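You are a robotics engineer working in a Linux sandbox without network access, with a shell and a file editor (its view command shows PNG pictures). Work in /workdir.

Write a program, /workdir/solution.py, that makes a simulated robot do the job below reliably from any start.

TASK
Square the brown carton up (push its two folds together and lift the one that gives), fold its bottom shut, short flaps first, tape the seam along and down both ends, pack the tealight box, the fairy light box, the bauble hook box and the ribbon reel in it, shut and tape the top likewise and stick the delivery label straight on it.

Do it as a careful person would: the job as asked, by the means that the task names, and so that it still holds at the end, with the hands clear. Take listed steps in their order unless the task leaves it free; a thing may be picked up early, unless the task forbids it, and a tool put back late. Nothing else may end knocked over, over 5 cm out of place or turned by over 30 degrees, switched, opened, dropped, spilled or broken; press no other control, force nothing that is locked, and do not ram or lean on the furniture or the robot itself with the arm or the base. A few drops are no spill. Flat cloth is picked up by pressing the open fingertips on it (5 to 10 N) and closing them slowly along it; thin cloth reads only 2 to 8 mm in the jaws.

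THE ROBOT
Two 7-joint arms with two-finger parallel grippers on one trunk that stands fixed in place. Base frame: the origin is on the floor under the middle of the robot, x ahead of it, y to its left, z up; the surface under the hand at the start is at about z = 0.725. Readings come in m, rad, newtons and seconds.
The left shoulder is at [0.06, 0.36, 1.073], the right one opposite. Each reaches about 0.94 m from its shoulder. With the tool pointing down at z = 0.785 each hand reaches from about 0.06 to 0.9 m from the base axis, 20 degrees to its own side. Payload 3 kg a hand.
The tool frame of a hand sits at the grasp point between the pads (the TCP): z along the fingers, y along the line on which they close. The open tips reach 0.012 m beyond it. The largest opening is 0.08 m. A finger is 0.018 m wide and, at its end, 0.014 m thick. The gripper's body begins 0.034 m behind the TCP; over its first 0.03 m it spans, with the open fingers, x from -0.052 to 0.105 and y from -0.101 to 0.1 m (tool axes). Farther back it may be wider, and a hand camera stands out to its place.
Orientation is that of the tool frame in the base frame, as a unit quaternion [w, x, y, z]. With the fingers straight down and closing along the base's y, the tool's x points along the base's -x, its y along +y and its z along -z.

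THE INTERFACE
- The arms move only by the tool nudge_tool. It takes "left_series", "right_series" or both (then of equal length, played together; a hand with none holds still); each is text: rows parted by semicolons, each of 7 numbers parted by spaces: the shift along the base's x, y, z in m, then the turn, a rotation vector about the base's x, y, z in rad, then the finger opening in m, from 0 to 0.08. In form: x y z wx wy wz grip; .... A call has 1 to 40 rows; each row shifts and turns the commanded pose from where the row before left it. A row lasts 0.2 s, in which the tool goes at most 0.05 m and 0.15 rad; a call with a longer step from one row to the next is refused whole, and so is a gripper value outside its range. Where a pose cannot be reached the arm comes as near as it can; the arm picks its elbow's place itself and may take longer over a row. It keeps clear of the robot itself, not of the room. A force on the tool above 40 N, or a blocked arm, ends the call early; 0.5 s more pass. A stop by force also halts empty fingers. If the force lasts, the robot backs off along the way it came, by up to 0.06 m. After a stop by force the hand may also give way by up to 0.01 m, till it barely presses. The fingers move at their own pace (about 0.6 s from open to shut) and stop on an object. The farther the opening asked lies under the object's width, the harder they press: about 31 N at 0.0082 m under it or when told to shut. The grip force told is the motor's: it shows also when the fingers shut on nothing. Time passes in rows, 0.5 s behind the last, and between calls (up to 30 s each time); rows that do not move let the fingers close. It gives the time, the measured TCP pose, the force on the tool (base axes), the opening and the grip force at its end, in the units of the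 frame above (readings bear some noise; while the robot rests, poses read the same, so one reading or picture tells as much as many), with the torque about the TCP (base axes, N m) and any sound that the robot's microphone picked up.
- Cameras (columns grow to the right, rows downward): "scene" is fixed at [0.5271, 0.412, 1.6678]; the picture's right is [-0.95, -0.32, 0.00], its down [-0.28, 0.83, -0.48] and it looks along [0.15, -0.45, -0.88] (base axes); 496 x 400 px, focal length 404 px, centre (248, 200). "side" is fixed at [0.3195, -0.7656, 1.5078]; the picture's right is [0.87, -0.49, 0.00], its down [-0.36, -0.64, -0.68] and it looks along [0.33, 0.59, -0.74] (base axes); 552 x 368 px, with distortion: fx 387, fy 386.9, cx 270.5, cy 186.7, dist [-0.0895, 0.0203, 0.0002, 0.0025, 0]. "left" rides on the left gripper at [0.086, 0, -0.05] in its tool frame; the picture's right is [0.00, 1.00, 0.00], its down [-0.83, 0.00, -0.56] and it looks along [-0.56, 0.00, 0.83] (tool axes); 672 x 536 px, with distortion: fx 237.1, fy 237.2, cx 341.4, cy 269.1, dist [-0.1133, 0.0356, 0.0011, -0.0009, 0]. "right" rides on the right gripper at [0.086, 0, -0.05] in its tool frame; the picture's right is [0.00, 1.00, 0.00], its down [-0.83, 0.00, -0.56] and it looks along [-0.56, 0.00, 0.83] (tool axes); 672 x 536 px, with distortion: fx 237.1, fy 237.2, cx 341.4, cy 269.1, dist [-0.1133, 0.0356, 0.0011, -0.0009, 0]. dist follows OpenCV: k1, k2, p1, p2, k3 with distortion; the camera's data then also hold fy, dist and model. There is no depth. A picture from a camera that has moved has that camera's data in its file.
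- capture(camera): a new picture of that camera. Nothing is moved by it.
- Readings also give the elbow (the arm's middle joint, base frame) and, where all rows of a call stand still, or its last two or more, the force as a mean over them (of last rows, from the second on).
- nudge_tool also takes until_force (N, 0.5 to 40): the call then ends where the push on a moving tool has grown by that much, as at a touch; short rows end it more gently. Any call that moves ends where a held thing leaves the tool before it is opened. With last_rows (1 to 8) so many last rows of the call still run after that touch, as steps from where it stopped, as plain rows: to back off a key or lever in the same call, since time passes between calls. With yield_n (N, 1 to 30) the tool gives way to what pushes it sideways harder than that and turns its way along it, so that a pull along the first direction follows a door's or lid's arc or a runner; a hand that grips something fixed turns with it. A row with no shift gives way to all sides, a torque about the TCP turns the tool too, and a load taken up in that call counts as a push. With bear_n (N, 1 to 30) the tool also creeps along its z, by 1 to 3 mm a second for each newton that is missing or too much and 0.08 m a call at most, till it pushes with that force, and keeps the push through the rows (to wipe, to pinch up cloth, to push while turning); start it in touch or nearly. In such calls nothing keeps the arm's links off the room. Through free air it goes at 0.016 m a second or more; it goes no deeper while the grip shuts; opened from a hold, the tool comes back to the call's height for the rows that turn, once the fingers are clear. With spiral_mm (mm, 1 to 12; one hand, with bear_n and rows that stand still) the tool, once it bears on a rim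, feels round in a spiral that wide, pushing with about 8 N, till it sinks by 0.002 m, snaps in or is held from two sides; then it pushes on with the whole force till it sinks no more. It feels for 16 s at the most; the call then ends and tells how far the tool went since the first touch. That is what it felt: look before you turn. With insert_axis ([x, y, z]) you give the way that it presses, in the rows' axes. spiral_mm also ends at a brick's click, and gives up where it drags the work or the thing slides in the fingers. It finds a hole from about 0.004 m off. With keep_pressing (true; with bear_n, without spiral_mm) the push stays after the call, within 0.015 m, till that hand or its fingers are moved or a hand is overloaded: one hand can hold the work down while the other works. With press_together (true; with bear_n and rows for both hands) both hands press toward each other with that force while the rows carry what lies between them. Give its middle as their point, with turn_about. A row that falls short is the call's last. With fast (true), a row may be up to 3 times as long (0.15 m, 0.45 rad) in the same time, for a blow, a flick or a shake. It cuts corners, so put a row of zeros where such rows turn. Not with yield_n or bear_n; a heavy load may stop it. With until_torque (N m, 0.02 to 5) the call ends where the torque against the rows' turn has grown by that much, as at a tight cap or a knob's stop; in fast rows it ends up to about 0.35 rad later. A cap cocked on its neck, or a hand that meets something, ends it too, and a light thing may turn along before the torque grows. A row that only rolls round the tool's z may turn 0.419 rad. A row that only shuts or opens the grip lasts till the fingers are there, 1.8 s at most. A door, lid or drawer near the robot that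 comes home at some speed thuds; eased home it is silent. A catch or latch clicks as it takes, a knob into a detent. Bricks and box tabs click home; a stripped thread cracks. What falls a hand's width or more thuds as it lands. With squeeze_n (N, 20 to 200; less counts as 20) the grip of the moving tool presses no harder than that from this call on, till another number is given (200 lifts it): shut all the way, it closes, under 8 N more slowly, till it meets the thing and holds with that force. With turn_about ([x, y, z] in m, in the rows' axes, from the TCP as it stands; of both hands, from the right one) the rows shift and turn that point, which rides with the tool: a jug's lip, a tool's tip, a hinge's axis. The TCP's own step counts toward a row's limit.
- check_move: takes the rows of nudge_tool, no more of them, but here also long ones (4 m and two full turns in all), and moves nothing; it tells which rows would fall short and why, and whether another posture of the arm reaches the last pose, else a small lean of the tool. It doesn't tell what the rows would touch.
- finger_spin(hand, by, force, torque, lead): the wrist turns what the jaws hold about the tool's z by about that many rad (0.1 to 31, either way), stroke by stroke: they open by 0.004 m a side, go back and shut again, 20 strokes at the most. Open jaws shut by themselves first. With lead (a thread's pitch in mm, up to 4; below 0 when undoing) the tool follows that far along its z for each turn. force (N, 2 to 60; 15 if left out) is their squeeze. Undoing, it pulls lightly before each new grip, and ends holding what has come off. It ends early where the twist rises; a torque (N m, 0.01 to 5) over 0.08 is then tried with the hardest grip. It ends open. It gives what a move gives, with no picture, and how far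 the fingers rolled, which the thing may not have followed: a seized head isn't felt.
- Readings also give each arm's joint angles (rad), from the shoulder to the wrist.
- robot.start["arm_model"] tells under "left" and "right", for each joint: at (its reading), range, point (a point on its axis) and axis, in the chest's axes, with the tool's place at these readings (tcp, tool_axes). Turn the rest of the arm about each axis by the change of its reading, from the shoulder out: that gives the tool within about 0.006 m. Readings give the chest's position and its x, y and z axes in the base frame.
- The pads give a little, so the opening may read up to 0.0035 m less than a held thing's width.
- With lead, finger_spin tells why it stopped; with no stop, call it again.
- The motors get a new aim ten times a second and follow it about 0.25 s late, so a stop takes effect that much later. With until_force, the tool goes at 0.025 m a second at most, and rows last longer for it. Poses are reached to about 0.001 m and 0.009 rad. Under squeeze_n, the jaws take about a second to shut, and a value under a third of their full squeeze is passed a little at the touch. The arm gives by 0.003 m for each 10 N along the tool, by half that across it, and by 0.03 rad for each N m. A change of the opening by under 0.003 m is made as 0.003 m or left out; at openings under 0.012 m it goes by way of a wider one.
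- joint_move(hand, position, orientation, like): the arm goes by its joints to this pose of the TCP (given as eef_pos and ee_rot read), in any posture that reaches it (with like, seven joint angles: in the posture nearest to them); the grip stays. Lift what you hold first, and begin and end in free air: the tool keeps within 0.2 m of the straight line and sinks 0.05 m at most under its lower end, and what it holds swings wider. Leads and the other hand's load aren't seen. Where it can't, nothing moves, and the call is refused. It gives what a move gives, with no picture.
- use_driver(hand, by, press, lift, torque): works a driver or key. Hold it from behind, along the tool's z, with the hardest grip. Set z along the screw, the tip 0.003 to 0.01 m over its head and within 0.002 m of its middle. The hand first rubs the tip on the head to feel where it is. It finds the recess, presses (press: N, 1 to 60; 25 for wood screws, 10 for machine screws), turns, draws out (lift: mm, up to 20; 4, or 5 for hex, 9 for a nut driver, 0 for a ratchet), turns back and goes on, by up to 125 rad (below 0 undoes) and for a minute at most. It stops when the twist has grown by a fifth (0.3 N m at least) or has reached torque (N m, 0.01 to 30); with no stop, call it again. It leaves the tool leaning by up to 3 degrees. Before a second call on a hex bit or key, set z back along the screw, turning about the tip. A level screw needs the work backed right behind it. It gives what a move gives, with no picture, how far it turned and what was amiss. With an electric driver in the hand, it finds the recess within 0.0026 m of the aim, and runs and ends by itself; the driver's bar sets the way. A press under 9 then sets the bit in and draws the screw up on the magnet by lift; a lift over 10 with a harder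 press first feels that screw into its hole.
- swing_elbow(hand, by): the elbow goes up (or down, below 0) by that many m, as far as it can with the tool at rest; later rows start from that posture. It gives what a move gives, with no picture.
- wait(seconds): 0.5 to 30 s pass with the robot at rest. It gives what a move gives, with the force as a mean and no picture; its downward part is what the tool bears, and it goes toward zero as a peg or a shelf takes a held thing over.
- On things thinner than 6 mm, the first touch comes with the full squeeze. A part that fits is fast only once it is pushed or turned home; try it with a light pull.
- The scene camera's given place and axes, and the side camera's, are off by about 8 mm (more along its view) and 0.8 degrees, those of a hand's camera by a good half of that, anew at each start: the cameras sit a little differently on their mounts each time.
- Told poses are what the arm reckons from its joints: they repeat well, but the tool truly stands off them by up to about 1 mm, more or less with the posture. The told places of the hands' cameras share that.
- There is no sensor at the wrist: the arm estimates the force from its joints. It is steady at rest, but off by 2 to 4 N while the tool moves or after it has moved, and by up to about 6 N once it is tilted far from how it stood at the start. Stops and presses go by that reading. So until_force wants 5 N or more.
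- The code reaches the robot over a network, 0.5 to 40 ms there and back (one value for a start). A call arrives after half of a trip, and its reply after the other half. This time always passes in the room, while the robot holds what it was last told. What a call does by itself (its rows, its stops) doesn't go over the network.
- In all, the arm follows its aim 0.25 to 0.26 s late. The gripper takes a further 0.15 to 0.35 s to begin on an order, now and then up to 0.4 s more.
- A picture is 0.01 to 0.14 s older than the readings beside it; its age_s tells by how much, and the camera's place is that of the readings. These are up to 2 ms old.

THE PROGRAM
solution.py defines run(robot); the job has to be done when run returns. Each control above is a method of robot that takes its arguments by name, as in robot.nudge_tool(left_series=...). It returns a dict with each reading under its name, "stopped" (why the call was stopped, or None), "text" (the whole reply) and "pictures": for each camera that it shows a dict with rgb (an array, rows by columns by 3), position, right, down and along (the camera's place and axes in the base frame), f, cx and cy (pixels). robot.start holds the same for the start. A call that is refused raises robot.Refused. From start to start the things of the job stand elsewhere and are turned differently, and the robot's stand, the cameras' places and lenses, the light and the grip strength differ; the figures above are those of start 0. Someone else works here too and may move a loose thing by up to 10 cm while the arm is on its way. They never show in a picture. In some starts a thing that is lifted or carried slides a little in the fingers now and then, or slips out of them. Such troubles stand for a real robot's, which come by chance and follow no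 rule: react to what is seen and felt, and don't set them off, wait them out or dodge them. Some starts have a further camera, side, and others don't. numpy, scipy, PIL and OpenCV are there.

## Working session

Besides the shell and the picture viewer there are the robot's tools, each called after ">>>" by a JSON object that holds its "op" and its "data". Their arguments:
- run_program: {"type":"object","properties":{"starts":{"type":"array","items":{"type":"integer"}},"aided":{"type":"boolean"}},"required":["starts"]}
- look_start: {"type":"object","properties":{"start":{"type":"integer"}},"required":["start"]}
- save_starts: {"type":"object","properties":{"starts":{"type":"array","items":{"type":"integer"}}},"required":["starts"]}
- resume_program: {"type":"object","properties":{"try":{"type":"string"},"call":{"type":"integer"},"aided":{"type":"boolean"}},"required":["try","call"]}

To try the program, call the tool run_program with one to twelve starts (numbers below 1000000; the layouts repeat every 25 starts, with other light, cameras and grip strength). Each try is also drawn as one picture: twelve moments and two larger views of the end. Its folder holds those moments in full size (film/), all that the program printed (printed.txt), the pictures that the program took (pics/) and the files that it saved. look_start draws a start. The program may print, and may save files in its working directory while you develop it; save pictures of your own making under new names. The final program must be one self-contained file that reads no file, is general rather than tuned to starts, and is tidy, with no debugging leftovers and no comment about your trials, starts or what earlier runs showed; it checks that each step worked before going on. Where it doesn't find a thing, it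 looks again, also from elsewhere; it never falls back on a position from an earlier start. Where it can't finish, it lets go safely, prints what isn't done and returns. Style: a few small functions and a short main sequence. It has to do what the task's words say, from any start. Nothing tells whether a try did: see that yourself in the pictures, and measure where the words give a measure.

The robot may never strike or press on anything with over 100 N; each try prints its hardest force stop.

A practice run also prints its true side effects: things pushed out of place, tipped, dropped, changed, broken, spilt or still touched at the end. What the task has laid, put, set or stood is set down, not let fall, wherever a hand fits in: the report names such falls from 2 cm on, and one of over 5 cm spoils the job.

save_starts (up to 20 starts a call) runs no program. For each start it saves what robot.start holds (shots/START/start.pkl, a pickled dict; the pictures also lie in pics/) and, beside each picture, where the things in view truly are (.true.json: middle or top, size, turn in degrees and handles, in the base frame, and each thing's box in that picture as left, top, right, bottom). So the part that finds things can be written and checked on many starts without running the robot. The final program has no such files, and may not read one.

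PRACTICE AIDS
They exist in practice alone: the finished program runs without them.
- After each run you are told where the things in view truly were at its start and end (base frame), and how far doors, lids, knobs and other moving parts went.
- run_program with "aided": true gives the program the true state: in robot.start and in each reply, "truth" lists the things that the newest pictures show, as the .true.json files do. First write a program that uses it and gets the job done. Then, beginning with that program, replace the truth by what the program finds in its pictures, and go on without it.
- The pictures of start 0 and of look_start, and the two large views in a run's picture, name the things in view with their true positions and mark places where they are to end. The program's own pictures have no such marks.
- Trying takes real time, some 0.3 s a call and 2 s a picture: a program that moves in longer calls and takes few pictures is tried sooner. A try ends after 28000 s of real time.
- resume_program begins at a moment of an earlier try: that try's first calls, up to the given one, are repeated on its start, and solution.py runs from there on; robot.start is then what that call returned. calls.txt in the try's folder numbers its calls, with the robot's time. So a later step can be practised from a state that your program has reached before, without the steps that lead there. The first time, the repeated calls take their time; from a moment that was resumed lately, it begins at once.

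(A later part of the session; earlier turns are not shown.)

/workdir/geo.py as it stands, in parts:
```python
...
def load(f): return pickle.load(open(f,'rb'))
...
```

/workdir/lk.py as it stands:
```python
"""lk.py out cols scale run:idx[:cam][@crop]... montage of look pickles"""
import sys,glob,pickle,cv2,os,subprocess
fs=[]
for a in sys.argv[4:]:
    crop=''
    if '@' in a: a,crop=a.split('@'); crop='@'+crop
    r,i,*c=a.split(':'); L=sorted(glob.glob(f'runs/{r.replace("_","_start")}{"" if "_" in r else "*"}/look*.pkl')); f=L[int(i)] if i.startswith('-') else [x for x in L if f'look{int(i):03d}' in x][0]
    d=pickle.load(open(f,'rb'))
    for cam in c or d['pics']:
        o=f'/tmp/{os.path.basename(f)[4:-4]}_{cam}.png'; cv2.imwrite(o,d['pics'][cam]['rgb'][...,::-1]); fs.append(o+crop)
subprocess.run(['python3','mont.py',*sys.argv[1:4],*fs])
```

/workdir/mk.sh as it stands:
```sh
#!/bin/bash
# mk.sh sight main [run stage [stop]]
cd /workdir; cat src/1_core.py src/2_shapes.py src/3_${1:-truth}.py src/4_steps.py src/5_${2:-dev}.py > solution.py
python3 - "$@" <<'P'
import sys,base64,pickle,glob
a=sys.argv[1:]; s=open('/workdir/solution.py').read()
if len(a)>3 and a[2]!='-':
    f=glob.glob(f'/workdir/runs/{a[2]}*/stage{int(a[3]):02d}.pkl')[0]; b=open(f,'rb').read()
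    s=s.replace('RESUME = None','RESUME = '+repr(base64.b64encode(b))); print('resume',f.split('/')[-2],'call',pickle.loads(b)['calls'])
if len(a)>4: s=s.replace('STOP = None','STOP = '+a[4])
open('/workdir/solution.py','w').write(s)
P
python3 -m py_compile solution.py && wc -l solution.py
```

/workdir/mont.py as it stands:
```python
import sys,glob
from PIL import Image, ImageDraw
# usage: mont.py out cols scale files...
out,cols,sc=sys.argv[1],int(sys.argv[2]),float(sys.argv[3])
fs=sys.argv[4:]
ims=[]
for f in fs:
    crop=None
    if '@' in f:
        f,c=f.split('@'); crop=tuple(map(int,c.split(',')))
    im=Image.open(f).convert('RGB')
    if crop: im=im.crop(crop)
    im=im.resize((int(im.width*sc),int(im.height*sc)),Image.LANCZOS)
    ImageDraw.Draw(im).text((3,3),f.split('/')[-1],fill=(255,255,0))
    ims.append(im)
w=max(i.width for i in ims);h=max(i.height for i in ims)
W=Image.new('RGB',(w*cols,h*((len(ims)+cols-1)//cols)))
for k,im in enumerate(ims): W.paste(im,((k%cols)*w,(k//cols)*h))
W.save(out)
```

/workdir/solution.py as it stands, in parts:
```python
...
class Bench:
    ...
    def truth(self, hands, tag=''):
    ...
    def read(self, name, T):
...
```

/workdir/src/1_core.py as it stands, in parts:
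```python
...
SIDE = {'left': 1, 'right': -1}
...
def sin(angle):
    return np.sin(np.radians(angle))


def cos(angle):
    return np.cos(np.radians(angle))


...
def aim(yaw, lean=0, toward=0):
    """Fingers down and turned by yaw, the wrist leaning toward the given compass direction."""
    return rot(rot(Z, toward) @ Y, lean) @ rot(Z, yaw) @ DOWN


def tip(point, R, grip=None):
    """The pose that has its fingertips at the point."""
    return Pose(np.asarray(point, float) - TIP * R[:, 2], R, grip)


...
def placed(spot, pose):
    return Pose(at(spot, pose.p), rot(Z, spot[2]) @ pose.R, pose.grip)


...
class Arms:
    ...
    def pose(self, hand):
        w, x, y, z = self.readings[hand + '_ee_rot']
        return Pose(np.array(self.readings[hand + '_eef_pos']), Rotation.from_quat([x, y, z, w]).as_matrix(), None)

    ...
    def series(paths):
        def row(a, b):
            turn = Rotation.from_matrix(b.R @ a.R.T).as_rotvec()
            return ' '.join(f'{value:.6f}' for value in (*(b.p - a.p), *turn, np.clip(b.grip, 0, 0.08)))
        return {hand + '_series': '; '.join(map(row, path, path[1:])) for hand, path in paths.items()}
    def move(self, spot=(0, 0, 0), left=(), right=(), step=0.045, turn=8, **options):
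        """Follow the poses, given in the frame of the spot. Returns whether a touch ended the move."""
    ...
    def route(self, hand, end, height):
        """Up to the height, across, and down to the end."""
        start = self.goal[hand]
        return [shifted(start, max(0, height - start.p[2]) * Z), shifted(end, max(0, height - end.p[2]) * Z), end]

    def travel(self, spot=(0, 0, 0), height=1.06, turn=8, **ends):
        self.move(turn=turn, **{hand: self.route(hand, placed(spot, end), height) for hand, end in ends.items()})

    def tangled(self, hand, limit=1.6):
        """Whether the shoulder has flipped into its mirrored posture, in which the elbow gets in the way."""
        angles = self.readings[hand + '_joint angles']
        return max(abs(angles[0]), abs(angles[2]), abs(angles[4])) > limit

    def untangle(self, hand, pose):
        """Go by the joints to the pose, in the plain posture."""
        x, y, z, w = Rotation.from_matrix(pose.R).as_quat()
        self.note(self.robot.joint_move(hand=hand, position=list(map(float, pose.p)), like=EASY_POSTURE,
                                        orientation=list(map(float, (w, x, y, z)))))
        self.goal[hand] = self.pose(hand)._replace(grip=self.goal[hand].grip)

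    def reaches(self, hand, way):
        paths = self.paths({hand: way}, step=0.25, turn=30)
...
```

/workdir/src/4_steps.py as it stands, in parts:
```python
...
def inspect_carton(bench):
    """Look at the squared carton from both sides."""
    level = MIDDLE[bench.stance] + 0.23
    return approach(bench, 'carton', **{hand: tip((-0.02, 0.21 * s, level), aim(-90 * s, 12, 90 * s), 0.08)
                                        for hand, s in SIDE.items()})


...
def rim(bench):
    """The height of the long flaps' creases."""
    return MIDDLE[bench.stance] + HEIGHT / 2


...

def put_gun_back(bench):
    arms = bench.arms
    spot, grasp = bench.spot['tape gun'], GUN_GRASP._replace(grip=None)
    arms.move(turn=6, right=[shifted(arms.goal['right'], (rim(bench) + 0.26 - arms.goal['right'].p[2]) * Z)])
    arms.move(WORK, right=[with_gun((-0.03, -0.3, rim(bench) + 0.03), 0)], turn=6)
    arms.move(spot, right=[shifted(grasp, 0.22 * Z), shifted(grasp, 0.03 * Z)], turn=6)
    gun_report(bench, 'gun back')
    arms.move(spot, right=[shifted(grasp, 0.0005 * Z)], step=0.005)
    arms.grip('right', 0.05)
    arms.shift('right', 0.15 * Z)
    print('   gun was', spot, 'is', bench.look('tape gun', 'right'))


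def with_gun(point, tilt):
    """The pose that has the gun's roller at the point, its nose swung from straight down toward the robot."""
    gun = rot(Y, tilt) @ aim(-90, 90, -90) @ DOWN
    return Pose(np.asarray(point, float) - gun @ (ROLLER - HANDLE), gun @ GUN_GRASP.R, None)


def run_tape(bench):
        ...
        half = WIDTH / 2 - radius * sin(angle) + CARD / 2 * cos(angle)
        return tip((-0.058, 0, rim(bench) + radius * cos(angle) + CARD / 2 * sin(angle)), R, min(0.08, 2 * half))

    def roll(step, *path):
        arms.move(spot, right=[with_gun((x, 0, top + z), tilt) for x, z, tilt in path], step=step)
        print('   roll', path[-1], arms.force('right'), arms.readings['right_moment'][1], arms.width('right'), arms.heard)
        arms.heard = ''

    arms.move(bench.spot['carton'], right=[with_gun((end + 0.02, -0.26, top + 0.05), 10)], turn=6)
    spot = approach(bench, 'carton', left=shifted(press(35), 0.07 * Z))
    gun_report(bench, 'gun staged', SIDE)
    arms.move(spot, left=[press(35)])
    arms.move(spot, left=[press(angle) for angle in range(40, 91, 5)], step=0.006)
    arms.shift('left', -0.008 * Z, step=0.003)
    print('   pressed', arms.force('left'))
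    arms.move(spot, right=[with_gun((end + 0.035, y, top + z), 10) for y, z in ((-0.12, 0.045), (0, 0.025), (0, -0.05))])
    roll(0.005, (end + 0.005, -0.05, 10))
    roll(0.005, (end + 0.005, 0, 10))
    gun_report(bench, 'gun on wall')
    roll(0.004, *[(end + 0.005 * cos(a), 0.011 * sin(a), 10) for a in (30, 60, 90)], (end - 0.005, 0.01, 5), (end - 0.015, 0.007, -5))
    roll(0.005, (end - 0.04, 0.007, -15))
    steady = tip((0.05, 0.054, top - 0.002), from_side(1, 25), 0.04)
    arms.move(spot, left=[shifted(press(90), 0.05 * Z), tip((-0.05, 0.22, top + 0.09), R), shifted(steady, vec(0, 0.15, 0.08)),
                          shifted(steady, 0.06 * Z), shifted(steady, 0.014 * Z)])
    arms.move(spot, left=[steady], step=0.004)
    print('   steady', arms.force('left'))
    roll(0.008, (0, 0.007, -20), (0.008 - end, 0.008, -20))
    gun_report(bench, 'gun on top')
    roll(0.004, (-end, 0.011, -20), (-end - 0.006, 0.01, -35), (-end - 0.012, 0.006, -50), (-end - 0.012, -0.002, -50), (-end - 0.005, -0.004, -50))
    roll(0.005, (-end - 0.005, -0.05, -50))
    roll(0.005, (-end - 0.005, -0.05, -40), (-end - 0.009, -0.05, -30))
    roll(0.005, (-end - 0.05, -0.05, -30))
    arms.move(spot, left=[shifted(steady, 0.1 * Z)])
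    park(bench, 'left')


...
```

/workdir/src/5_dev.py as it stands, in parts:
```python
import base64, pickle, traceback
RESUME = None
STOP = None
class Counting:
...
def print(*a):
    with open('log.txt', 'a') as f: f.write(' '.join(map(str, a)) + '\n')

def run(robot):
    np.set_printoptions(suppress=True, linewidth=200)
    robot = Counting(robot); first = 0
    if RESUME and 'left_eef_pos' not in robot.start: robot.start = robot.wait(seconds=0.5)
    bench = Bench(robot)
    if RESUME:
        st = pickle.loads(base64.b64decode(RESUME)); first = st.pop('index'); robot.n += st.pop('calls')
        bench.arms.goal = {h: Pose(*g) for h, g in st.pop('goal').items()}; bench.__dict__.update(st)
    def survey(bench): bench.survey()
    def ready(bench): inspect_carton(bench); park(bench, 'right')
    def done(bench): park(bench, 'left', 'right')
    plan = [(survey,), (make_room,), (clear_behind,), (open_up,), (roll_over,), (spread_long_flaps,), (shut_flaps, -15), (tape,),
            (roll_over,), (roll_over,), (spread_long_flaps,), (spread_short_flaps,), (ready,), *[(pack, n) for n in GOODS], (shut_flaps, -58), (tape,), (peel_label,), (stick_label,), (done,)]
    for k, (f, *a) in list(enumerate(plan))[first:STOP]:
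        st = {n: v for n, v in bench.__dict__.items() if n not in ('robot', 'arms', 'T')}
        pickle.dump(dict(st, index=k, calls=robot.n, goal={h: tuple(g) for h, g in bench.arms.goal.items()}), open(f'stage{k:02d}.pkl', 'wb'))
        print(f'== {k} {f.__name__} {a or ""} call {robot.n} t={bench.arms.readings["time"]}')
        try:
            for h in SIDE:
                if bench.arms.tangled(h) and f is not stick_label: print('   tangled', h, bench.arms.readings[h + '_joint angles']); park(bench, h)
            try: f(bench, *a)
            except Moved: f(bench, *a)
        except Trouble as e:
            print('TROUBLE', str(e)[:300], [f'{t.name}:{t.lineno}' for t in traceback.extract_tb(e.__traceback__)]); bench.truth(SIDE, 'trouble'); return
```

```bash
cd /workdir && python3 - <<'P'
import pickle,glob,numpy as np
from scipy.spatial.transform import Rotation as Ro
np.set_printoptions(suppress=True,linewidth=200)
for s in (2,):
  for f in sorted(glob.glob(f'runs/050_start{s}/look*.pkl')):
    d=pickle.load(open(f,'rb')); out=[]
    for h in ('left','right'):
        p,R,g=d['goal'][h]; w,x,y,z=d['readings'][h+'_ee_rot']; Rm=Ro.from_quat([x,y,z,w]).as_matrix()
        out.append(f"{(1000*(np.array(d['readings'][h+'_eef_pos'])-p)).round(1)} {np.degrees(Ro.from_matrix(Rm@R.T).as_rotvec()).round(1)}")
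    print(f.split('/')[-1][4:-4][:16].ljust(16),' | '.join(out))
P
```

```text
001_survey       [-0.1  0.5 -0.5] [0. 0. 0.] | [ 0.8 -0.6 -0.1] [0.1 0.1 0. ]
002_survey       [1.5 0.3 0.1] [-0.2  0.1 -0. ] | [1.5 0.1 0.3] [-0.1 -0.1  0.2]
003_survey       [ 1.4  1.1 -0.6] [-0.  -0.   0.3] | [ 1.3 -0.4 -0.2] [-0.  -0.2 -0.4]
004_survey       [-0.9  0.8  0.3] [ 0.1 -0.1 -0.3] | [-0.1 -1.6  0. ] [ 0.   0.2 -0. ]
005_carton       [-0.9  1.   0.7] [-0.  -0.1 -0.1] | [ 0.2 -1.8 -0.4] [-0.  -0.2 -0.3]
006_carton       [-0.2  1.2  0. ] [-0.  -0.1 -0.1] | [-2.8 -1.8 -4.7] [-0.2  0.2 -0. ]
007_carton       [-0.2  0.7  1.3] [-0.2  0.   0.1] | [-3.4 -2.8 -3.6] [ 0.4 -0.   0.1]
008_carton       [ 1.4 -0.8 -0.7] [ 0.2 -0.2  0. ] | [ 1.  -0.8 -0.2] [ 0.2 -0.3  0. ]
009_carton       [ 1.9 -1.8 -0.7] [-0.1 -0.2 -0.2] | [ 0.6 -0.2  0.6] [-0.   0.   0.1]
010_carton       [ 1.3 -1.5 -0.2] [ 0.  -0.3  0. ] | [-0.6  0.7  0.3] [-0.  -0.   0.2]
011_carton       [ 0.7 -1.6 -0.9] [ 0.2 -0.1  0.2] | [-0.5  1.  -0.2] [-0.1 -0.  -0. ]
012_carton       [ 0.8 -1.5 -1.3] [0.  0.2 0.1] | [0.3 0.3 0.1] [ 0.2 -0.  -0.1]
013_carton       [ 0.3 -2.  -0.7] [-0.1 -0.2  0. ] | [-0.3 -0.3  1. ] [ 0.2 -0.3  0.1]
014_carton       [ 0.9 -1.3 -0.7] [0.  0.1 0.1] | [-0.2  0.1  1.6] [-0.  -0.2  0. ]
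015_carton       [ 0.7 -1.5 -0.5] [-0.  -0.2  0. ] | [-0.4 -0.6  1. ] [ 0.  -0.1 -0.2]
016_tape_gun     [ 0.8 -1.7 -0.4] [-0.  -0.2  0. ] | [-0.7 -0.5 -0.7] [-0.2  0.2 -0.1]
017_gun_gripped  [ 0.6 -1.7 -0.4] [-0.  -0.2  0. ] | [-1.3 -0.3  1.1] [-0.1  0.3  0. ]
018_gun_lifted   [ 0.8 -1.9 -0.6] [-0.  -0.2  0. ] | [-1.4 -1.  -0.1] [ 0.   0.  -0.1]
019_carton       [ 1.  -2.2 -0.2] [ 0.2  0.  -0. ] | [-2.5 -0.7  0.7] [0.1 0.1 0.2]
020_gun_staged   [ 1.  -2.2 -0.2] [ 0.2  0.  -0. ] | [-2.5 -0.7  0.7] [0.1 0.1 0.2]
021_gun_on_wall  [ 1.3 -3.4  8.6] [-0.2 -0.1 -0. ] | [-0.9 -1.2  1.3] [-0.3 -1.1 -0.2]
022_gun_on_top   [ 0.7 -2.4  4.9] [-0.3 -0.1  0.1] | [-2.2 -0.3  5. ] [-0.1 -1.   0.2]
023_gun_back     [ 1.7 -2.6 -1.8] [-0.1  0.1  0.1] | [-0.4  1.3 -0.3] [-0.2  0.4 -0.2]
024_tape_gun     [ 1.5 -2.5 -1.8] [-0.1  0.1  0.1] | [-1.   1.5  0.3] [ 0.  -0.2 -0.1]
025_carton       [ 1.4 -2.5 -1.6] [-0.1 -0.3  0.2] | [-0.4  2.2  0.1] [-0.1 -0.2 -0. ]
026_carton       [ 3.1 -2.3 -1.3] [ 0.  -0.1 -0.1] | [-0.8  3.7  1.5] [0.1 0.  0.1]
027_carton       [ 4.   0.2 -1.1] [-0.  -0.2  0.2] | [-2.4  4.3  1.8] [-0.1 -0.1 -0. ]
028_carton       [ 4.1  0.1 -1.6] [ 0.1  0.1 -0. ] | [-2.1  5.8  0.3] [-0.1 -0.1  0. ]
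029_carton       [ 3.4 -2.1 -0.6] [ 0.1 -0.2  0.3] | [-4.4  4.7  1.3] [-0.  0. -0.]
030_carton       [ 3.5 -1.9 -0.8] [-0.2 -0.3 -0. ] | [-4.4  4.9  0.4] [ 0.2 -0.1  0. ]
031_carton       [ 2.6 -2.2 -1.4] [ 0.  -0.1  0.2] | [-4.6  4.7  1.6] [-0.1  0.2 -0.1]
032_carton       [ 3.4 -2.5 -2. ] [ 0.2 -0.2 -0. ] | [-3.7  5.2  0.1] [ 0.2 -0.1 -0. ]
033_tealight_box [ 3.6 -2.8 -1.4] [ 0.  -0.2 -0. ] | [-4.4  5.7  1. ] [ 0.1 -0.3  0.2]
034_tealight_box [ 3.1 -3.  -1.5] [ 0.1 -0.1 -0. ] | [-4.2  5.8  0.9] [ 0.1 -0.3  0.2]
035_carton       [ 3.4 -2.7 -2.2] [-0.  -0.1 -0.2] | [-3.9  5.8  0.7] [ 0.1 -0.3  0.2]
036_held         [ 3.5 -2.5 -1.3] [-0.1  0.1 -0. ] | [-3.9  5.9  0.8] [ 0.1 -0.3  0.2]
037_packed       [ 3.1 -1.8 -2.6] [0.1 0.2 0.2] | [-3.5  5.7  0.5] [ 0.1 -0.2  0.2]
038_fairy_light_ [ 3.1 -2.8 -2.1] [ 0.3 -0.1  0.1] | [-3.9  5.6  0.7] [ 0.1 -0.3  0.2]
039_fairy_light_ [ 4.2 -2.7  0.8] [ 0.3 -0.5  0.3] | [-3.8  5.6  0.8] [ 0.1 -0.3  0.2]
040_carton       [ 3.3 -4.7 -2. ] [-0.1  0.3 -0.1] | [-3.7  5.7  0.7] [ 0.1 -0.3  0.2]
041_held         [ 3.2 -4.9  0.2] [-0.1  0.1 -0.2] | [-3.8  5.6  0.7] [ 0.1 -0.3  0.2]
042_packed       [ 3.5 -4.4 -2.8] [-0.1 -0.  -0.1] | [-3.5  5.6  0.5] [ 0.1 -0.3  0.2]
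043_bauble_hook_ [ 3.2 -4.2 -1.6] [-0.1 -0.1  0.2] | [-3.6  5.9  1. ] [ 0.1 -0.3  0.2]
044_bauble_hook_ [ 2.9 -4.5 -0.9] [-0.1 -0.1  0.2] | [-3.8  5.7  0.9] [ 0.1 -0.3  0.2]
045_bauble_hook_ [-0.7  0.8 -0.5] [ 0. -0. -0.] | [-3.4  5.6  0.6] [ 0.1 -0.2  0.2]
046_bauble_hook_ [-0.3  0.4  0.5] [-0.2 -0.2 -0.2] | [-3.6  5.5  0.7] [ 0.1 -0.3  0.2]
047_bauble_hook_ [-0.5  0.6  0. ] [-0.2 -0.2 -0.2] | [-3.8  5.5  0.8] [ 0.1 -0.3  0.2]
048_carton       [-1.5  0.   0.7] [-0.  -0.1 -0.4] | [-3.9  5.4  0.8] [ 0.1 -0.3  0.2]
049_held         [-1.4  0.2  0.7] [0.1 0.  0. ] | [-3.7  5.6  0.8] [ 0.1 -0.3  0.2]
050_packed       [-1.4 -0.2  0.1] [0.2 0.1 0. ] | [-3.5  5.5  0.6] [ 0.1 -0.3  0.2]
051_ribbon_reel  [-0.6  0.6  0.8] [ 0.   0.2 -0.3] | [-3.9  5.2  0.9] [ 0.1 -0.3  0.2]
052_ribbon_reel  [-0.9 -0.   0.7] [-0.1 -0.1 -0.2] | [-3.9  5.4  0.9] [ 0.1 -0.3  0.2]
053_carton       [-1.4 -0.7  0.9] [ 0.1  0.3 -0.1] | [-3.8  5.4  0.9] [ 0.1 -0.3  0.2]
054_held         [-1.  -0.2  0.9] [ 0.   0.2 -0.1] | [-3.8  5.6  0.9] [ 0.1 -0.3  0.2]
055_packed       [-1.8 -0.2  0.4] [ 0.1  0.3 -0.1] | [-3.6  5.4  0.6] [ 0.1 -0.2  0.2]
056_carton       [-2.6  0.2  1.1] [ 0.2 -0.2 -0.2] | [-3.8  5.2  1.7] [-0.2  0.2  0.3]
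057_carton       [-3.   0.7  0.7] [ 0.1 -0.  -0.3] | [-4.3  3.6  0.9] [ 0.3 -0.1  0.1]
058_carton       [-2.7  0.4  0.9] [ 0.1 -0.1 -0.1] | [-3.7  3.8  1. ] [ 0.2 -0.1  0.1]
059_carton       [-2.6  0.6  0.4] [-0.  -0.1  0. ] | [-4.8  4.1  0.3] [0.3 0.1 0.3]
060_carton       [-2.9  1.1  0. ] [ 0.  -0.3 -0.3] | [-4.1  3.8  0.5] [ 0.3 -0.1  0.2]
061_tape_gun     [-3.   0.9  0.4] [ 0.  -0.3 -0.3] | [-4.4  3.5  0.2] [ 0.2 -0.2  0.4]
062_gun_gripped  [-3.1  0.7  0.4] [ 0.  -0.3 -0.3] | [-4.6  3.1  0.9] [-0.2 -0.1  0. ]
063_gun_lifted   [-2.9  0.7  0.3] [ 0.  -0.3 -0.3] | [-4.6  3.8  0.4] [-0.1 -0.3  0.2]
064_carton       [-2.4  0.6  0.2] [ 0.2 -0.  -0.3] | [-2.6  2.3 -0.1] [-0.5 -0.4  0.3]
065_gun_staged   [-2.4  0.6  0.2] [ 0.2 -0.  -0.3] | [-2.6  2.3 -0.1] [-0.5 -0.4  0.3]
066_gun_on_wall  [-2.7 -0.2  8.7] [-0.1 -0.2 -0.2] | [-2.   1.3  0.4] [-0.5 -1.2  0. ]
067_gun_on_top   [-3.4 -0.6  4.4] [-0.1  0.  -0.1] | [-2.4  3.8  2.1] [-0.2 -0.9  0.1]
068_gun_back     [-3.1  0.6 -0.1] [-0.2  0.1 -0.3] | [-2.3  1.2 -0.9] [-0.1 -0.3  0.3]
069_tape_gun     [-2.9  0.5 -0.1] [-0.2  0.1 -0.3] | [-1.7  1.5 -1.2] [-0.  -0.1  0.2]
070_carton       [-2.3  0.1 -0.6] [ 0.3 -0.2 -0. ] | [-1.7  2.  -0.5] [0.3 0.1 0.4]
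071_carton       [-3.3  0.3  0.2] [ 0.1 -0.4 -0.2] | [-1.9  1.9  0.1] [0.4 0.  0.3]
072_label        [-3.1  0.7 -0.2] [ 0.1 -0.4 -0.1] | [-1.7  2.3  1.7] [ 0.1 -0.   0.4]
073_at_label     [-2.8  0.4 -0.5] [ 0.1 -0.4 -0.1] | [-1.6  2.  -0.6] [-0.1  0.1  0.5]
074_label_held   [-2.9  0.6 -0.6] [ 0.1 -0.4 -0.1] | [-2.3  2.3 -0.7] [0.  0.  0.3]
075_carton       [-1.4 -1.2  0.2] [-0.4 -0.2 -0.2] | [-2.1  1.9 -0. ] [ 0.2 -0.2  0.5]
076_laid         [-2.  -0.6 -0. ] [-0.1  0.  -0.2] | [-1.4  2.6  1.6] [ 0.2 -0.4  0.5]
077_let_go       [-0.6 -1.4  5.7] [-0.7 -0.2 -0.2] | [-0.9  1.7  0.6] [0.1 0.2 0.6]
078_trouble      [-0.3 -0.2  0.5] [-0.  -0.   0.1] | [0. 0. 0.] [0. 0. 0.]
```

```bash
cd /workdir
python3 - <<'P'
import re
s=open('src/1_core.py').read()
s=s.replace("""        self.move(turn=turn, **{hand: self.route(hand, placed(spot, end), height) for hand, end in ends.items()})
""","""        self.move(turn=turn, **{hand: self.route(hand, placed(spot, end), height) for hand, end in ends.items()})
        self.settle(*ends)

    def settle(self, *hands):
        \"\"\"Take over the measured pose of hands in free air, so that the rows' small errors do not add up.\"\"\"
        for hand in hands:
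            self.goal[hand] = self.pose(hand)._replace(grip=self.goal[hand].grip)
""")
s=s.replace("""        self.goal[hand] = self.pose(hand)._replace(grip=self.goal[hand].grip)

    def reaches""","""        self.settle(hand)

    def reaches""")
s=s.replace("(*(b.p - a.p), *turn,","(*(b.p.round(4) - a.p.round(4)), *turn,")
open('src/1_core.py','w').write(s)
s=open('src/4_steps.py').read()
s=s.replace("""    arms.move(bench.spot['carton'], right=[with_gun((end + 0.02, -0.26, top + 0.05), 10)], turn=6)
""","""    arms.move(bench.spot['carton'], right=[with_gun((end + 0.02, -0.26, top + 0.05), 10)], turn=6)
    arms.settle('right')
""")
s=s.replace("""    roll(0.004, *[(end + 0.005 * cos(a), 0.011 * sin(a), 10) for a in (30, 60, 90)], (end - 0.005, 0.01, 5), (end - 0.015, 0.007, -5))""",
"""    roll(0.004, (end + 0.007, 0.008, 10), (end + 0.003, 0.015, 10), (end - 0.004, 0.015, 5), (end - 0.015, 0.007, -5))""")
s=s.replace("""    roll(0.005, (-end - 0.005, -0.05, -50))
    roll(0.005, (-end - 0.005, -0.05, -40), (-end - 0.009, -0.05, -30))
    roll(0.005, (-end - 0.05, -0.05, -30))""","""    roll(0.005, (-end - 0.005, -0.025, -50))
    roll(0.005, (-end - 0.005, -0.05, -50))
    roll(0.005, (-end - 0.005, -0.075, -50))
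    roll(0.005, (-end - 0.005, -0.075, -40), (-end - 0.009, -0.075, -30))
    roll(0.005, (-end - 0.05, -0.075, -30))""")
s=s.replace("""    roll(0.005, (end + 0.005, 0, 10))
""","""    roll(0.005, (end + 0.005, -0.025, 10))
    roll(0.005, (end + 0.005, 0, 10))
""")
s=s.replace("""    put_gun_back(bench)
    inspect_carton(bench)
""","""    put_gun_back(bench)
    inspect_carton(bench)
    top = rim(bench)
    bench.arms.travel(bench.spot['carton'], top + 0.12, left=tip((-0.2, 0, top + 0.05), aim(0), 0.08), right=tip((0.17, 0, top + 0.05), aim(180, 12, 180), 0.08))
    bench.truth(SIDE, 'ends')
    inspect_carton(bench)
""")
open('src/4_steps.py','w').write(s)
s=open('src/5_dev.py').read()
s=s.replace("""        st = pickle.loads(base64.b64decode(RESUME)); first""","""        sts = [pickle.loads(base64.b64decode(r)) for r in RESUME]
        st = min(sts, key=lambda st: sum(np.linalg.norm(st['goal'][h][0] - robot.start[h + '_eef_pos']) for h in SIDE) + abs(st.get('time', 0) - robot.start['time']) * ('time' in st))
        first""").replace("robot.n += st.pop('calls')\n","robot.n += st.pop('calls'); st.pop('time', 0)\n")
s=s.replace("bench.__dict__.update(st)\n","bench.__dict__.update(st); bench.arms.settle(*SIDE)\n")
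s=s.replace("dict(st, index=k, calls=robot.n,","dict(st, index=k, calls=robot.n, time=bench.arms.readings['time'],")
open('src/5_dev.py','w').write(s)
open('mk.sh','w').write('''#!/bin/bash
# mk.sh sight main [run:stage,run:stage... [stop]]
cd /workdir; cat src/1_core.py src/2_shapes.py src/3_${1:-truth}.py src/4_steps.py src/5_${2:-dev}.py > solution.py
python3 - "$@" <<'P'
import sys,base64,pickle,glob
a=sys.argv[1:]; s=open('/workdir/solution.py').read()
if len(a)>2 and a[2]!='-':
    L=[]
    for item in a[2].split(','):
        r,k=item.split(':'); r=r.replace('_','_start')
        f=glob.glob(f'/workdir/runs/{r}{"" if "_" in r else "*"}/stage{int(k):02d}.pkl')[0]; b=open(f,'rb').read(); L.append(base64.b64encode(b)); print('resume',f.split('/')[-2],'call',pickle.loads(b)['calls'])
    s=s.replace('RESUME = None','RESUME = '+repr(L))
if len(a)>3: s=s.replace('STOP = None','STOP = '+a[3])
open('/workdir/solution.py','w').write(s)
P
python3 -m py_compile solution.py && wc -l solution.py
''')
P
sed -n 14,26p src/5_dev.py; ./mk.sh truth dev 050_2:18,050_19:17 19; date
```

```text
1012 solution.py  File "<stdin>", line 54
    open('mk.sh','w').write('''#!/bin/bash
                            ^
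SyntaxError: unterminated triple-quoted string literal (detected at line 67)
bash: unexpected EOF while looking for matching `''
```

```bash
cd /workdir && cat > mk.sh <<'EOS'
#!/bin/bash
# mk.sh sight main [run:stage,run:stage... [stop]]
cd /workdir; cat src/1_core.py src/2_shapes.py src/3_${1:-truth}.py src/4_steps.py src/5_${2:-dev}.py > solution.py
python3 - "$@" <<'P'
import sys,base64,pickle,glob
a=sys.argv[1:]; s=open('/workdir/solution.py').read()
if len(a)>2 and a[2]!='-':
    L=[]
    for item in a[2].split(','):
        r,k=item.split(':'); r=r.replace('_','_start')
        f=glob.glob(f'/workdir/runs/{r}{"" if "_" in r else "*"}/stage{int(k):02d}.pkl')[0]; b=open(f,'rb').read(); L.append(base64.b64encode(b)); print('resume',f.split('/')[-2],'call',pickle.loads(b)['calls'])
    s=s.replace('RESUME = None','RESUME = '+repr(L))
if len(a)>3: s=s.replace('STOP = None','STOP = '+a[3])
open('/workdir/solution.py','w').write(s)
P
python3 -m py_compile solution.py && wc -l solution.py
EOS
python3 - <<'EOP'
import re
s=open('src/1_core.py').read()
s=s.replace("""        self.move(turn=turn, **{hand: self.route(hand, placed(spot, end), height) for hand, end in ends.items()})
""","""        self.move(turn=turn, **{hand: self.route(hand, placed(spot, end), height) for hand, end in ends.items()})
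        self.settle(*ends)

    def settle(self, *hands):
        \"\"\"Take over the measured pose of hands in free air, so that the rows' small errors do not add up.\"\"\"
        for hand in hands:
            self.goal[hand] = self.pose(hand)._replace(grip=self.goal[hand].grip)
""")
s=s.replace("""        self.goal[hand] = self.pose(hand)._replace(grip=self.goal[hand].grip)

    def reaches""","""        self.settle(hand)

    def reaches""")
s=s.replace("(*(b.p - a.p), *turn,","(*(b.p.round(4) - a.p.round(4)), *turn,")
open('src/1_core.py','w').write(s)
s=open('src/4_steps.py').read()
s=s.replace("""    arms.move(bench.spot['carton'], right=[with_gun((end + 0.02, -0.26, top + 0.05), 10)], turn=6)
""","""    arms.move(bench.spot['carton'], right=[with_gun((end + 0.02, -0.26, top + 0.05), 10)], turn=6)
    arms.settle('right')
""")
s=s.replace("""    roll(0.004, *[(end + 0.005 * cos(a), 0.011 * sin(a), 10) for a in (30, 60, 90)], (end - 0.005, 0.01, 5), (end - 0.015, 0.007, -5))""",
"""    roll(0.004, (end + 0.007, 0.008, 10), (end + 0.003, 0.015, 10), (end - 0.004, 0.015, 5), (end - 0.015, 0.007, -5))""")
s=s.replace("""    roll(0.005, (-end - 0.005, -0.05, -50))
    roll(0.005, (-end - 0.005, -0.05, -40), (-end - 0.009, -0.05, -30))
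    roll(0.005, (-end - 0.05, -0.05, -30))""","""    roll(0.005, (-end - 0.005, -0.025, -50))
    roll(0.005, (-end - 0.005, -0.05, -50))
    roll(0.005, (-end - 0.005, -0.075, -50))
    roll(0.005, (-end - 0.005, -0.075, -40), (-end - 0.009, -0.075, -30))
    roll(0.005, (-end - 0.05, -0.075, -30))""")
s=s.replace("""    roll(0.005, (end + 0.005, 0, 10))
""","""    roll(0.005, (end + 0.005, -0.025, 10))
    roll(0.005, (end + 0.005, 0, 10))
""")
s=s.replace("""    put_gun_back(bench)
    inspect_carton(bench)
""","""    put_gun_back(bench)
    inspect_carton(bench)
    top = rim(bench)
    bench.arms.travel(bench.spot['carton'], top + 0.12, left=tip((-0.2, 0, top + 0.05), aim(0), 0.08), right=tip((0.17, 0, top + 0.05), aim(180, 12, 180), 0.08))
    bench.truth(SIDE, 'ends')
    inspect_carton(bench)
""")
open('src/4_steps.py','w').write(s)
s=open('src/5_dev.py').read()
s=s.replace("""        st = pickle.loads(base64.b64decode(RESUME)); first""","""        sts = [pickle.loads(base64.b64decode(r)) for r in RESUME]
        st = min(sts, key=lambda st: sum(np.linalg.norm(st['goal'][h][0] - robot.start[h + '_eef_pos']) for h in SIDE) + abs(st.get('time', 0) - robot.start['time']) * ('time' in st))
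        first""").replace("robot.n += st.pop('calls')\n","robot.n += st.pop('calls'); st.pop('time', 0)\n")
s=s.replace("bench.__dict__.update(st)\n","bench.__dict__.update(st); bench.arms.settle(*SIDE)\n")
s=s.replace("dict(st, index=k, calls=robot.n,","dict(st, index=k, calls=robot.n, time=bench.arms.readings['time'],")
open('src/5_dev.py','w').write(s)
EOP
sed -n 16,26p src/5_dev.py; ./mk.sh truth dev 050_2:18,050_19:17 19
```

```text
    robot = Counting(robot); first = 0
    if RESUME and 'left_eef_pos' not in robot.start: robot.start = robot.wait(seconds=0.5)
    bench = Bench(robot)
    if RESUME:
        sts = [pickle.loads(base64.b64decode(r)) for r in RESUME]
        st = min(sts, key=lambda st: sum(np.linalg.norm(st['goal'][h][0] - robot.start[h + '_eef_pos']) for h in SIDE) + abs(st.get('time', 0) - robot.start['time']) * ('time' in st))
        first = st.pop('index'); robot.n += st.pop('calls'); st.pop('time', 0)
        bench.arms.goal = {h: Pose(*g) for h, g in st.pop('goal').items()}; bench.__dict__.update(st); bench.arms.settle(*SIDE)
    def survey(bench): bench.survey()
    def ready(bench): inspect_carton(bench); park(bench, 'right')
    def done(bench): park(bench, 'left', 'right')
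resume 050_start2 call 347
resume 050_start19 call 345
1028 solution.py
```

>>> {"op": "resume_program", "data": {"try": "050_start2", "call": 347, "aided": true}}

```text
start 2: the program ran to its end; ended at 679 s after 69 calls; force stops 0; side effects: none; picture: runs/051_start2/film.png
truly, at the start (base frame, m): brown carton middle [0.69, -0.105, 0.727], turned -98.0 degrees; tealight box middle [0.64, 0.237, 0.743], turned -108.0 degrees; brown carton inside top [0.646, -0.099, 0.803], turned -98.0 degrees; fairy light box middle [0.7, 0.086, 0.745], turned -83.0 degrees; bauble hook box middle [0.887, 0.189, 0.737], turned -109.0 degrees; ribbon reel middle [0.778, 0.098, 0.74], turned -10.0 degrees; delivery label middle [0.763, -0.645, 0.8], turned -84.0 degrees; brown carton back bottom flap middle [0.581, -0.241, 0.736], turned to 0.0 degrees (shut 90.0, open 0.0); brown carton right bottom flap middle [0.58, -0.276, 0.729], turned to -0.0 degrees (shut 90.0, open 0.0); brown carton back wall middle [0.669, -0.253, 0.736], turned to 178.0 degrees (shut 90.0, open 0.0); brown carton right wall middle [0.664, -0.288, 0.729], turned to 2.0 degrees (shut 90.0, open 0.0); brown carton front bottom flap middle [0.602, -0.092, 0.727], turned to 0.0 degrees (shut 90.0, open 0.0); brown carton left bottom flap middle [0.61, -0.058, 0.733], turned to 0.0 degrees (shut 90.0, open 0.0); brown carton right top flap middle [0.748, -0.3, 0.729], turned to -0.0 degrees (shut 90.0, open 0.0); brown carton back top flap middle [0.757, -0.265, 0.736], turned to 0.0 degrees (shut 90.0, open 0.0); brown carton left wall middle [0.695, -0.07, 0.733], turned to 2.0 degrees (shut 90.0, open 0.0)
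truly, at the end (base frame, m): brown carton middle [0.671, -0.054, 0.777], turned -10.0 degrees; brown carton inside top [0.658, -0.129, 0.733], turned -10.0 degrees; bauble hook box middle [0.668, -0.098, 0.781], turned 83.0 degrees; ribbon reel middle [0.656, -0.167, 0.784], turned -19.0 degrees; delivery label middle [0.763, -0.645, 0.8], turned -84.0 degrees; brown carton front top flap middle [0.665, -0.091, 0.828], turned to 90.2 degrees (shut 90.0, open 0.0); brown carton back top flap middle [0.657, -0.168, 0.828], turned to 90.2 degrees (shut 90.0, open 0.0); brown carton back wall middle [0.651, -0.206, 0.777], turned to 92.3 degrees (shut 90.0, open 0.0); brown carton left top flap middle [0.589, -0.116, 0.824], turned to 89.8 degrees (shut 90.0, open 0.0); brown carton right top flap middle [0.733, -0.144, 0.824], turned to 89.9 degrees (shut 90.0, open 0.0); brown carton left wall middle [0.551, -0.111, 0.777], turned to 87.7 degrees (shut 90.0, open 0.0); brown carton front bottom flap middle [0.665, -0.091, 0.727], turned to 90.0 degrees (shut 90.0, open 0.0); brown carton back bottom flap middle [0.657, -0.168, 0.727], turned to 90.0 degrees (shut 90.0, open 0.0); brown carton right wall middle [0.771, -0.149, 0.777], turned to 87.7 degrees (shut 90.0, open 0.0); brown carton left bottom flap middle [0.589, -0.116, 0.73], turned to 89.7 degrees (shut 90.0, open 0.0); brown carton right bottom flap middle [0.733, -0.144, 0.73], turned to 89.7 degrees (shut 90.0, open 0.0)
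truly, parts that move: brown carton back bottom flap turns from 90 (shut) to 0 (open) degrees: 0 at the start, -99.3 to 90.3 on the way, 90 at the end; brown carton right bottom flap turns from 90 (shut) to 0 (open) degrees: -0 at the start, -0 to 105 on the way, 89.7 at the end; brown carton back wall turns from 90 (shut) to 0 (open) degrees: 178 at the start, 45 to 178 on the way, 92.3 at the end; brown carton right wall turns from 90 (shut) to 0 (open) degrees: 2 at the start, 2 to 135 on the way, 87.7 at the end; brown carton front bottom flap turns from 90 (shut) to 0 (open) degrees: 0 at the start, -99.6 to 90.3 on the way, 90 at the end; brown carton left bottom flap turns from 90 (shut) to 0 (open) degrees: 0 at the start, 0 to 103.6 on the way, 89.7 at the end; brown carton right top flap turns from 90 (shut) to 0 (open) degrees: -0 at the start, -83 to 104.4 on the way, 89.9 at the end; brown carton back top flap turns from 90 (shut) to 0 (open) degrees: 0 at the start, -98.4 to 90.3 on the way, 90.2 at the end
```

>>> {"op": "resume_program", "data": {"try": "050_start19", "call": 345, "aided": true}}

```text
start 19: the program ran to its end; ended at 729 s after 100 calls; force stops 0; side effects: none; picture: runs/052_start19/film.png
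truly, at the start (base frame, m): brown carton middle [0.717, -0.11, 0.727], turned -75.0 degrees; tealight box middle [0.686, 0.099, 0.743], turned 149.0 degrees; brown carton inside top [0.674, -0.121, 0.803], turned -75.0 degrees; fairy light box middle [0.874, 0.072, 0.745], turned 130.0 degrees; bauble hook box middle [0.718, 0.227, 0.737], turned 42.0 degrees; ribbon reel middle [0.876, 0.268, 0.74], turned 176.0 degrees; delivery label middle [0.787, -0.698, 0.8], turned -71.0 degrees; brown carton back bottom flap middle [0.669, -0.277, 0.736], turned to 0.0 degrees (shut 90.0, open 0.0); brown carton right bottom flap middle [0.682, -0.31, 0.729], turned to -0.0 degrees (shut 90.0, open 0.0); brown carton back wall middle [0.755, -0.255, 0.736], turned to 178.0 degrees (shut 90.0, open 0.0); brown carton front bottom flap middle [0.631, -0.132, 0.727], turned to 0.0 degrees (shut 90.0, open 0.0); brown carton left bottom flap middle [0.626, -0.097, 0.733], turned to 0.0 degrees (shut 90.0, open 0.0); brown carton left wall middle [0.708, -0.076, 0.733], turned to 2.0 degrees (shut 90.0, open 0.0); brown carton back top flap middle [0.841, -0.232, 0.736], turned to 0.0 degrees (shut 90.0, open 0.0); brown carton left top flap middle [0.791, -0.054, 0.733], turned to 0.0 degrees (shut 90.0, open 0.0); brown carton front top flap middle [0.803, -0.087, 0.727], turned to 0.0 degrees (shut 90.0, open 0.0)
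truly, at the end (base frame, m): brown carton middle [0.663, -0.053, 0.777], turned -10.0 degrees; tealight box middle [0.681, -0.138, 0.749], turned -104.0 degrees; brown carton inside top [0.65, -0.129, 0.733], turned -10.0 degrees; fairy light box middle [0.622, -0.132, 0.751], turned -96.0 degrees; bauble hook box middle [0.662, -0.098, 0.781], turned 83.0 degrees; ribbon reel middle [0.651, -0.165, 0.784], turned 101.0 degrees; delivery label middle [0.787, -0.698, 0.8], turned -71.0 degrees; brown carton back top flap middle [0.649, -0.168, 0.828], turned to 90.2 degrees (shut 90.0, open 0.0); brown carton front top flap middle [0.656, -0.091, 0.828], turned to 90.3 degrees (shut 90.0, open 0.0); brown carton back wall middle [0.642, -0.206, 0.777], turned to 92.3 degrees (shut 90.0, open 0.0); brown carton left top flap middle [0.58, -0.116, 0.824], turned to 89.9 degrees (shut 90.0, open 0.0); brown carton right top flap middle [0.725, -0.143, 0.824], turned to 89.9 degrees (shut 90.0, open 0.0); brown carton left wall middle [0.542, -0.111, 0.777], turned to 87.7 degrees (shut 90.0, open 0.0); brown carton back bottom flap middle [0.649, -0.168, 0.727], turned to 90.0 degrees (shut 90.0, open 0.0); brown carton front bottom flap middle [0.656, -0.091, 0.727], turned to 90.0 degrees (shut 90.0, open 0.0); brown carton right wall middle [0.763, -0.149, 0.777], turned to 87.7 degrees (shut 90.0, open 0.0)
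truly, parts that move: brown carton back bottom flap turns from 90 (shut) to 0 (open) degrees: 0 at the start, -99.3 to 90.3 on the way, 90 at the end; brown carton right bottom flap turns from 90 (shut) to 0 (open) degrees: -0 at the start, -0 to 103.3 on the way, 89.7 at the end; brown carton back wall turns from 90 (shut) to 0 (open) degrees: 178 at the start, 45 to 178 on the way, 92.3 at the end; brown carton front bottom flap turns from 90 (shut) to 0 (open) degrees: 0 at the start, -99.8 to 90.3 on the way, 90 at the end; brown carton left bottom flap turns from 90 (shut) to 0 (open) degrees: 0 at the start, 0 to 102.2 on the way, 89.7 at the end; brown carton left wall turns from 90 (shut) to 0 (open) degrees: 2 at the start, 2 to 135 on the way, 87.7 at the end; brown carton back top flap turns from 90 (shut) to 0 (open) degrees: 0 at the start, -96.7 to 90.3 on the way, 90.2 at the end; brown carton left top flap turns from 90 (shut) to 0 (open) degrees: 0 at the start, -84.9 to 102.5 on the way, 89.9 at the end
```

```bash
cd /workdir; for d in $(ls -d runs/05[1-9]*); do echo $d; cat $d/log.txt | sed -E 's/\(([-0-9.]{1,7})[0-9]*,/(\1,/; s/heard: / |/g' | cut -c1-150; done
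```

```text
runs/051_start2
== 18 tape  call 347 t=569.6
   at gun [-2.9  0.6  2.2]
   gun gripped 0.0221 23.4 centre [-0.0403  0.0173  0.0166] droop 19.3 twist 10.3
   gun lifted 0.0221 23.2 centre [-0.0407  0.0181  0.0161] droop 19.5 twist 11.0
   carton 3 [ 0.64  -0.126  0.777] -13.0 theta 87.7 tilt 90 bb=90 bt=48 fb=90 ft=47 lb=90 lt=88 rt=89
   gun staged 0.0221 22.6 centre [-0.0402  0.0172  0.0173] droop 19.5 twist 10.5
   pressed [-0.4 -0.6 16.7]
   roll (0.11850, -0.05, 10) [ 3.8 -1.5 -6. ] -0.72 0.0223  |rip
   roll (0.11850, -0.025, 10) [ 1.  -1.5 -7.1] -0.53 0.0223 
   roll (0.11850, 0, 10) [ 3.8 -3.  -3.4] -0.3 0.0223 
   gun on wall 0.0223 23.1 centre [-0.0397  0.0184  0.0165] droop 19.5 twist 12.0
   roll (0.0985, 0.007, -5) [-0.4 -1.1  9.4] -0.17 0.0221  |snap, rip
   roll (0.07350, 0.007, -15) [ 0.4 -2.  10.2] -0.75 0.0221  |rip
   steady [-2.1 -0.3  8.7]
   roll (-0.1055, 0.008, -20) [ 0.7 -2.2  4.3] -0.57 0.0225  |rip, rip, rip, rip
   gun on top 0.0225 23.1 centre [-0.0393  0.0193  0.0164] droop 19.1 twist 13.0
   roll (-0.1185, -0.004, -50) [-4.1 -1.3 -5.4] 0.48 0.0225  |rip
   roll (-0.1185, -0.025, -50) [-4.3 -1.5 -5.4] 0.37 0.0225 
   roll (-0.1185, -0.05, -50) [-4.7 -2.2 -4. ] 0.56 0.0228 
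   roll (-0.1185, -0.075, -50) [-4.8 -1.  -5.1] 0.46 0.0228 
   roll (-0.1225, -0.075, -30) [-12.6   1.3   1.3] 0.24 0.0228 
   roll (-0.1635, -0.075, -30) [-2.2 -2.4 -5.9] -0.03 0.0221  |snap
   gun back 0.0221 23.1 centre [-0.0416  0.0174  0.0164] droop 19.0 twist 10.4
   gun was [ 0.851 -0.464 -6.   ] is [ 0.852 -0.464 -6.   ]
   carton 3 [ 0.661 -0.13   0.777] -10.0 theta 87.7 tilt 90 bb=90 bt=90 fb=90 ft=90 lb=90 lt=90 rb=90 rt=90
   carton 3 [ 0.661 -0.13   0.777] -10.0 theta 87.7 tilt 90 bb=90 bt=90 fb=90 ft=90 lb=90 lt=90 rb=90 rt=90
   carton 3 [ 0.661 -0.13   0.777] -10.0 theta 87.7 tilt 90 bb=90 bt=90 fb=90 ft=90 lb=90 lt=90 rb=90 rt=90
runs/052_start19
== 17 shut_flaps [-58] call 345 t=545.4
   carton not listed True False
   swept [ 2.2 -1.1  1.3] [-4.4  0.7  3.5]
   carton 3 [ 0.6325 -0.1275  0.777 ] -13.0 theta 87.7 tilt 90 bb=90 bt=-54 fb=90 ft=-56 lt=61 rt=63
   carton 3 [ 0.6325 -0.1275  0.777 ] -13.0 theta 87.7 tilt 90 bb=90 bt=-54 ft=-56 lt=61 rb=90 rt=63
   hold [-0.5  1.6  4.9]
   A down [-2.5 -2.3  4. ]
   carton 3 [ 0.6325 -0.126   0.777 ] -13.0 theta 87.7 tilt 90 bb=90 bt=48 fb=90 ft=49 lt=89 rt=89
== 18 tape  call 376 t=619.0
   at gun [-0.4  0.   4.5]
   gun gripped 0.022 24.6 centre [-0.0405  0.0176  0.0165] droop 19.4 twist 10.7
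   gun lifted 0.022 24.7 centre [-0.0401  0.0173  0.0163] droop 19.2 twist 10.8
   carton 3 [ 0.6325 -0.126   0.777 ] -13.0 theta 87.7 tilt 90 bt=48 fb=90 ft=49 lb=90 lt=89 rt=89
   gun staged 0.022 24.9 centre [-0.0397  0.0173  0.0162] droop 19.5 twist 10.3
   pressed [-3.4  0.5 13.2]
   roll (0.11850, -0.05, 10) [ 4.6  1.  -6.1] -0.59 0.022  |rip
   roll (0.11850, -0.025, 10) [ 3.7 -0.6 -5.7] -0.89 0.022  |rip
   roll (0.11850, 0, 10) [ 2.  -0.9 -4.8] -0.51 0.022 
   gun on wall 0.022 24.8 centre [-0.0393  0.0175  0.0161] droop 19.4 twist 11.1
   roll (0.0985, 0.007, -5) [ 1.8 -0.4  9. ] 0.14 0.022  |rip
   roll (0.07350, 0.007, -15) [0.7 1.4 6.6] -0.09 0.022  |rip
   steady [-4.   1.3  5.9]
   roll (-0.1055, 0.008, -20) [1.2 0.8 7.4] -0.52 0.022  |rip, rip, rip, rip
   gun on top 0.022 24.6 centre [-0.0402  0.0179  0.0166] droop 19.4 twist 11.1
   roll (-0.1185, -0.004, -50) [-3.9  1.4 -4.5] 0.76 0.0225  |rip
   roll (-0.1185, -0.025, -50) [-3.  -0.4 -4.2] 0.52 0.0225 
   roll (-0.1185, -0.05, -50) [-2.9  0.5 -4.6] 0.72 0.0225 
   roll (-0.1185, -0.075, -50) [-1.3  0.5 -5.1] 0.47 0.0225 
   roll (-0.1225, -0.075, -30) [-13.1   2.1   2.7] 0.48 0.0225 
   roll (-0.1635, -0.075, -30) [-0.2  0.3 -6. ] 0.01 0.0222  |snap
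   gun back 0.022 25.2 centre [-0.0408  0.017   0.0168] droop 19.3 twist 10.7
   gun was [ 0.861 -0.486  8.   ] is [ 0.863 -0.486  8.   ]
   carton 3 [ 0.6525 -0.1295  0.777 ] -10.0 theta 87.7 tilt 90 bb=90 bt=90 fb=90 ft=90 lt=90 rt=90
   carton 3 [ 0.6525 -0.1295  0.777 ] -10.0 theta 87.7 tilt 90 bb=90 bt=90 fb=90 ft=90 lt=90 rt=90
   carton 3 [ 0.6525 -0.1295  0.777 ] -10.0 theta 87.7 tilt 90 bb=90 bt=90 fb=90 ft=90 lt=90 rt=90
```

```bash
cd /workdir && ls runs/051_start2/*ends* runs/052_start19/*ends*; python3 lk.py /tmp/a.png 2 2.2 051_2:-2:left@170,170,510,420 051_2:-2:right@170,200,510,450 052_19:-2:left@170,170,510,420 052_19:-2:right@170,200,510,450
```

```text
runs/051_start2/look072_ends.pkl
runs/052_start19/look077_ends.pkl
```

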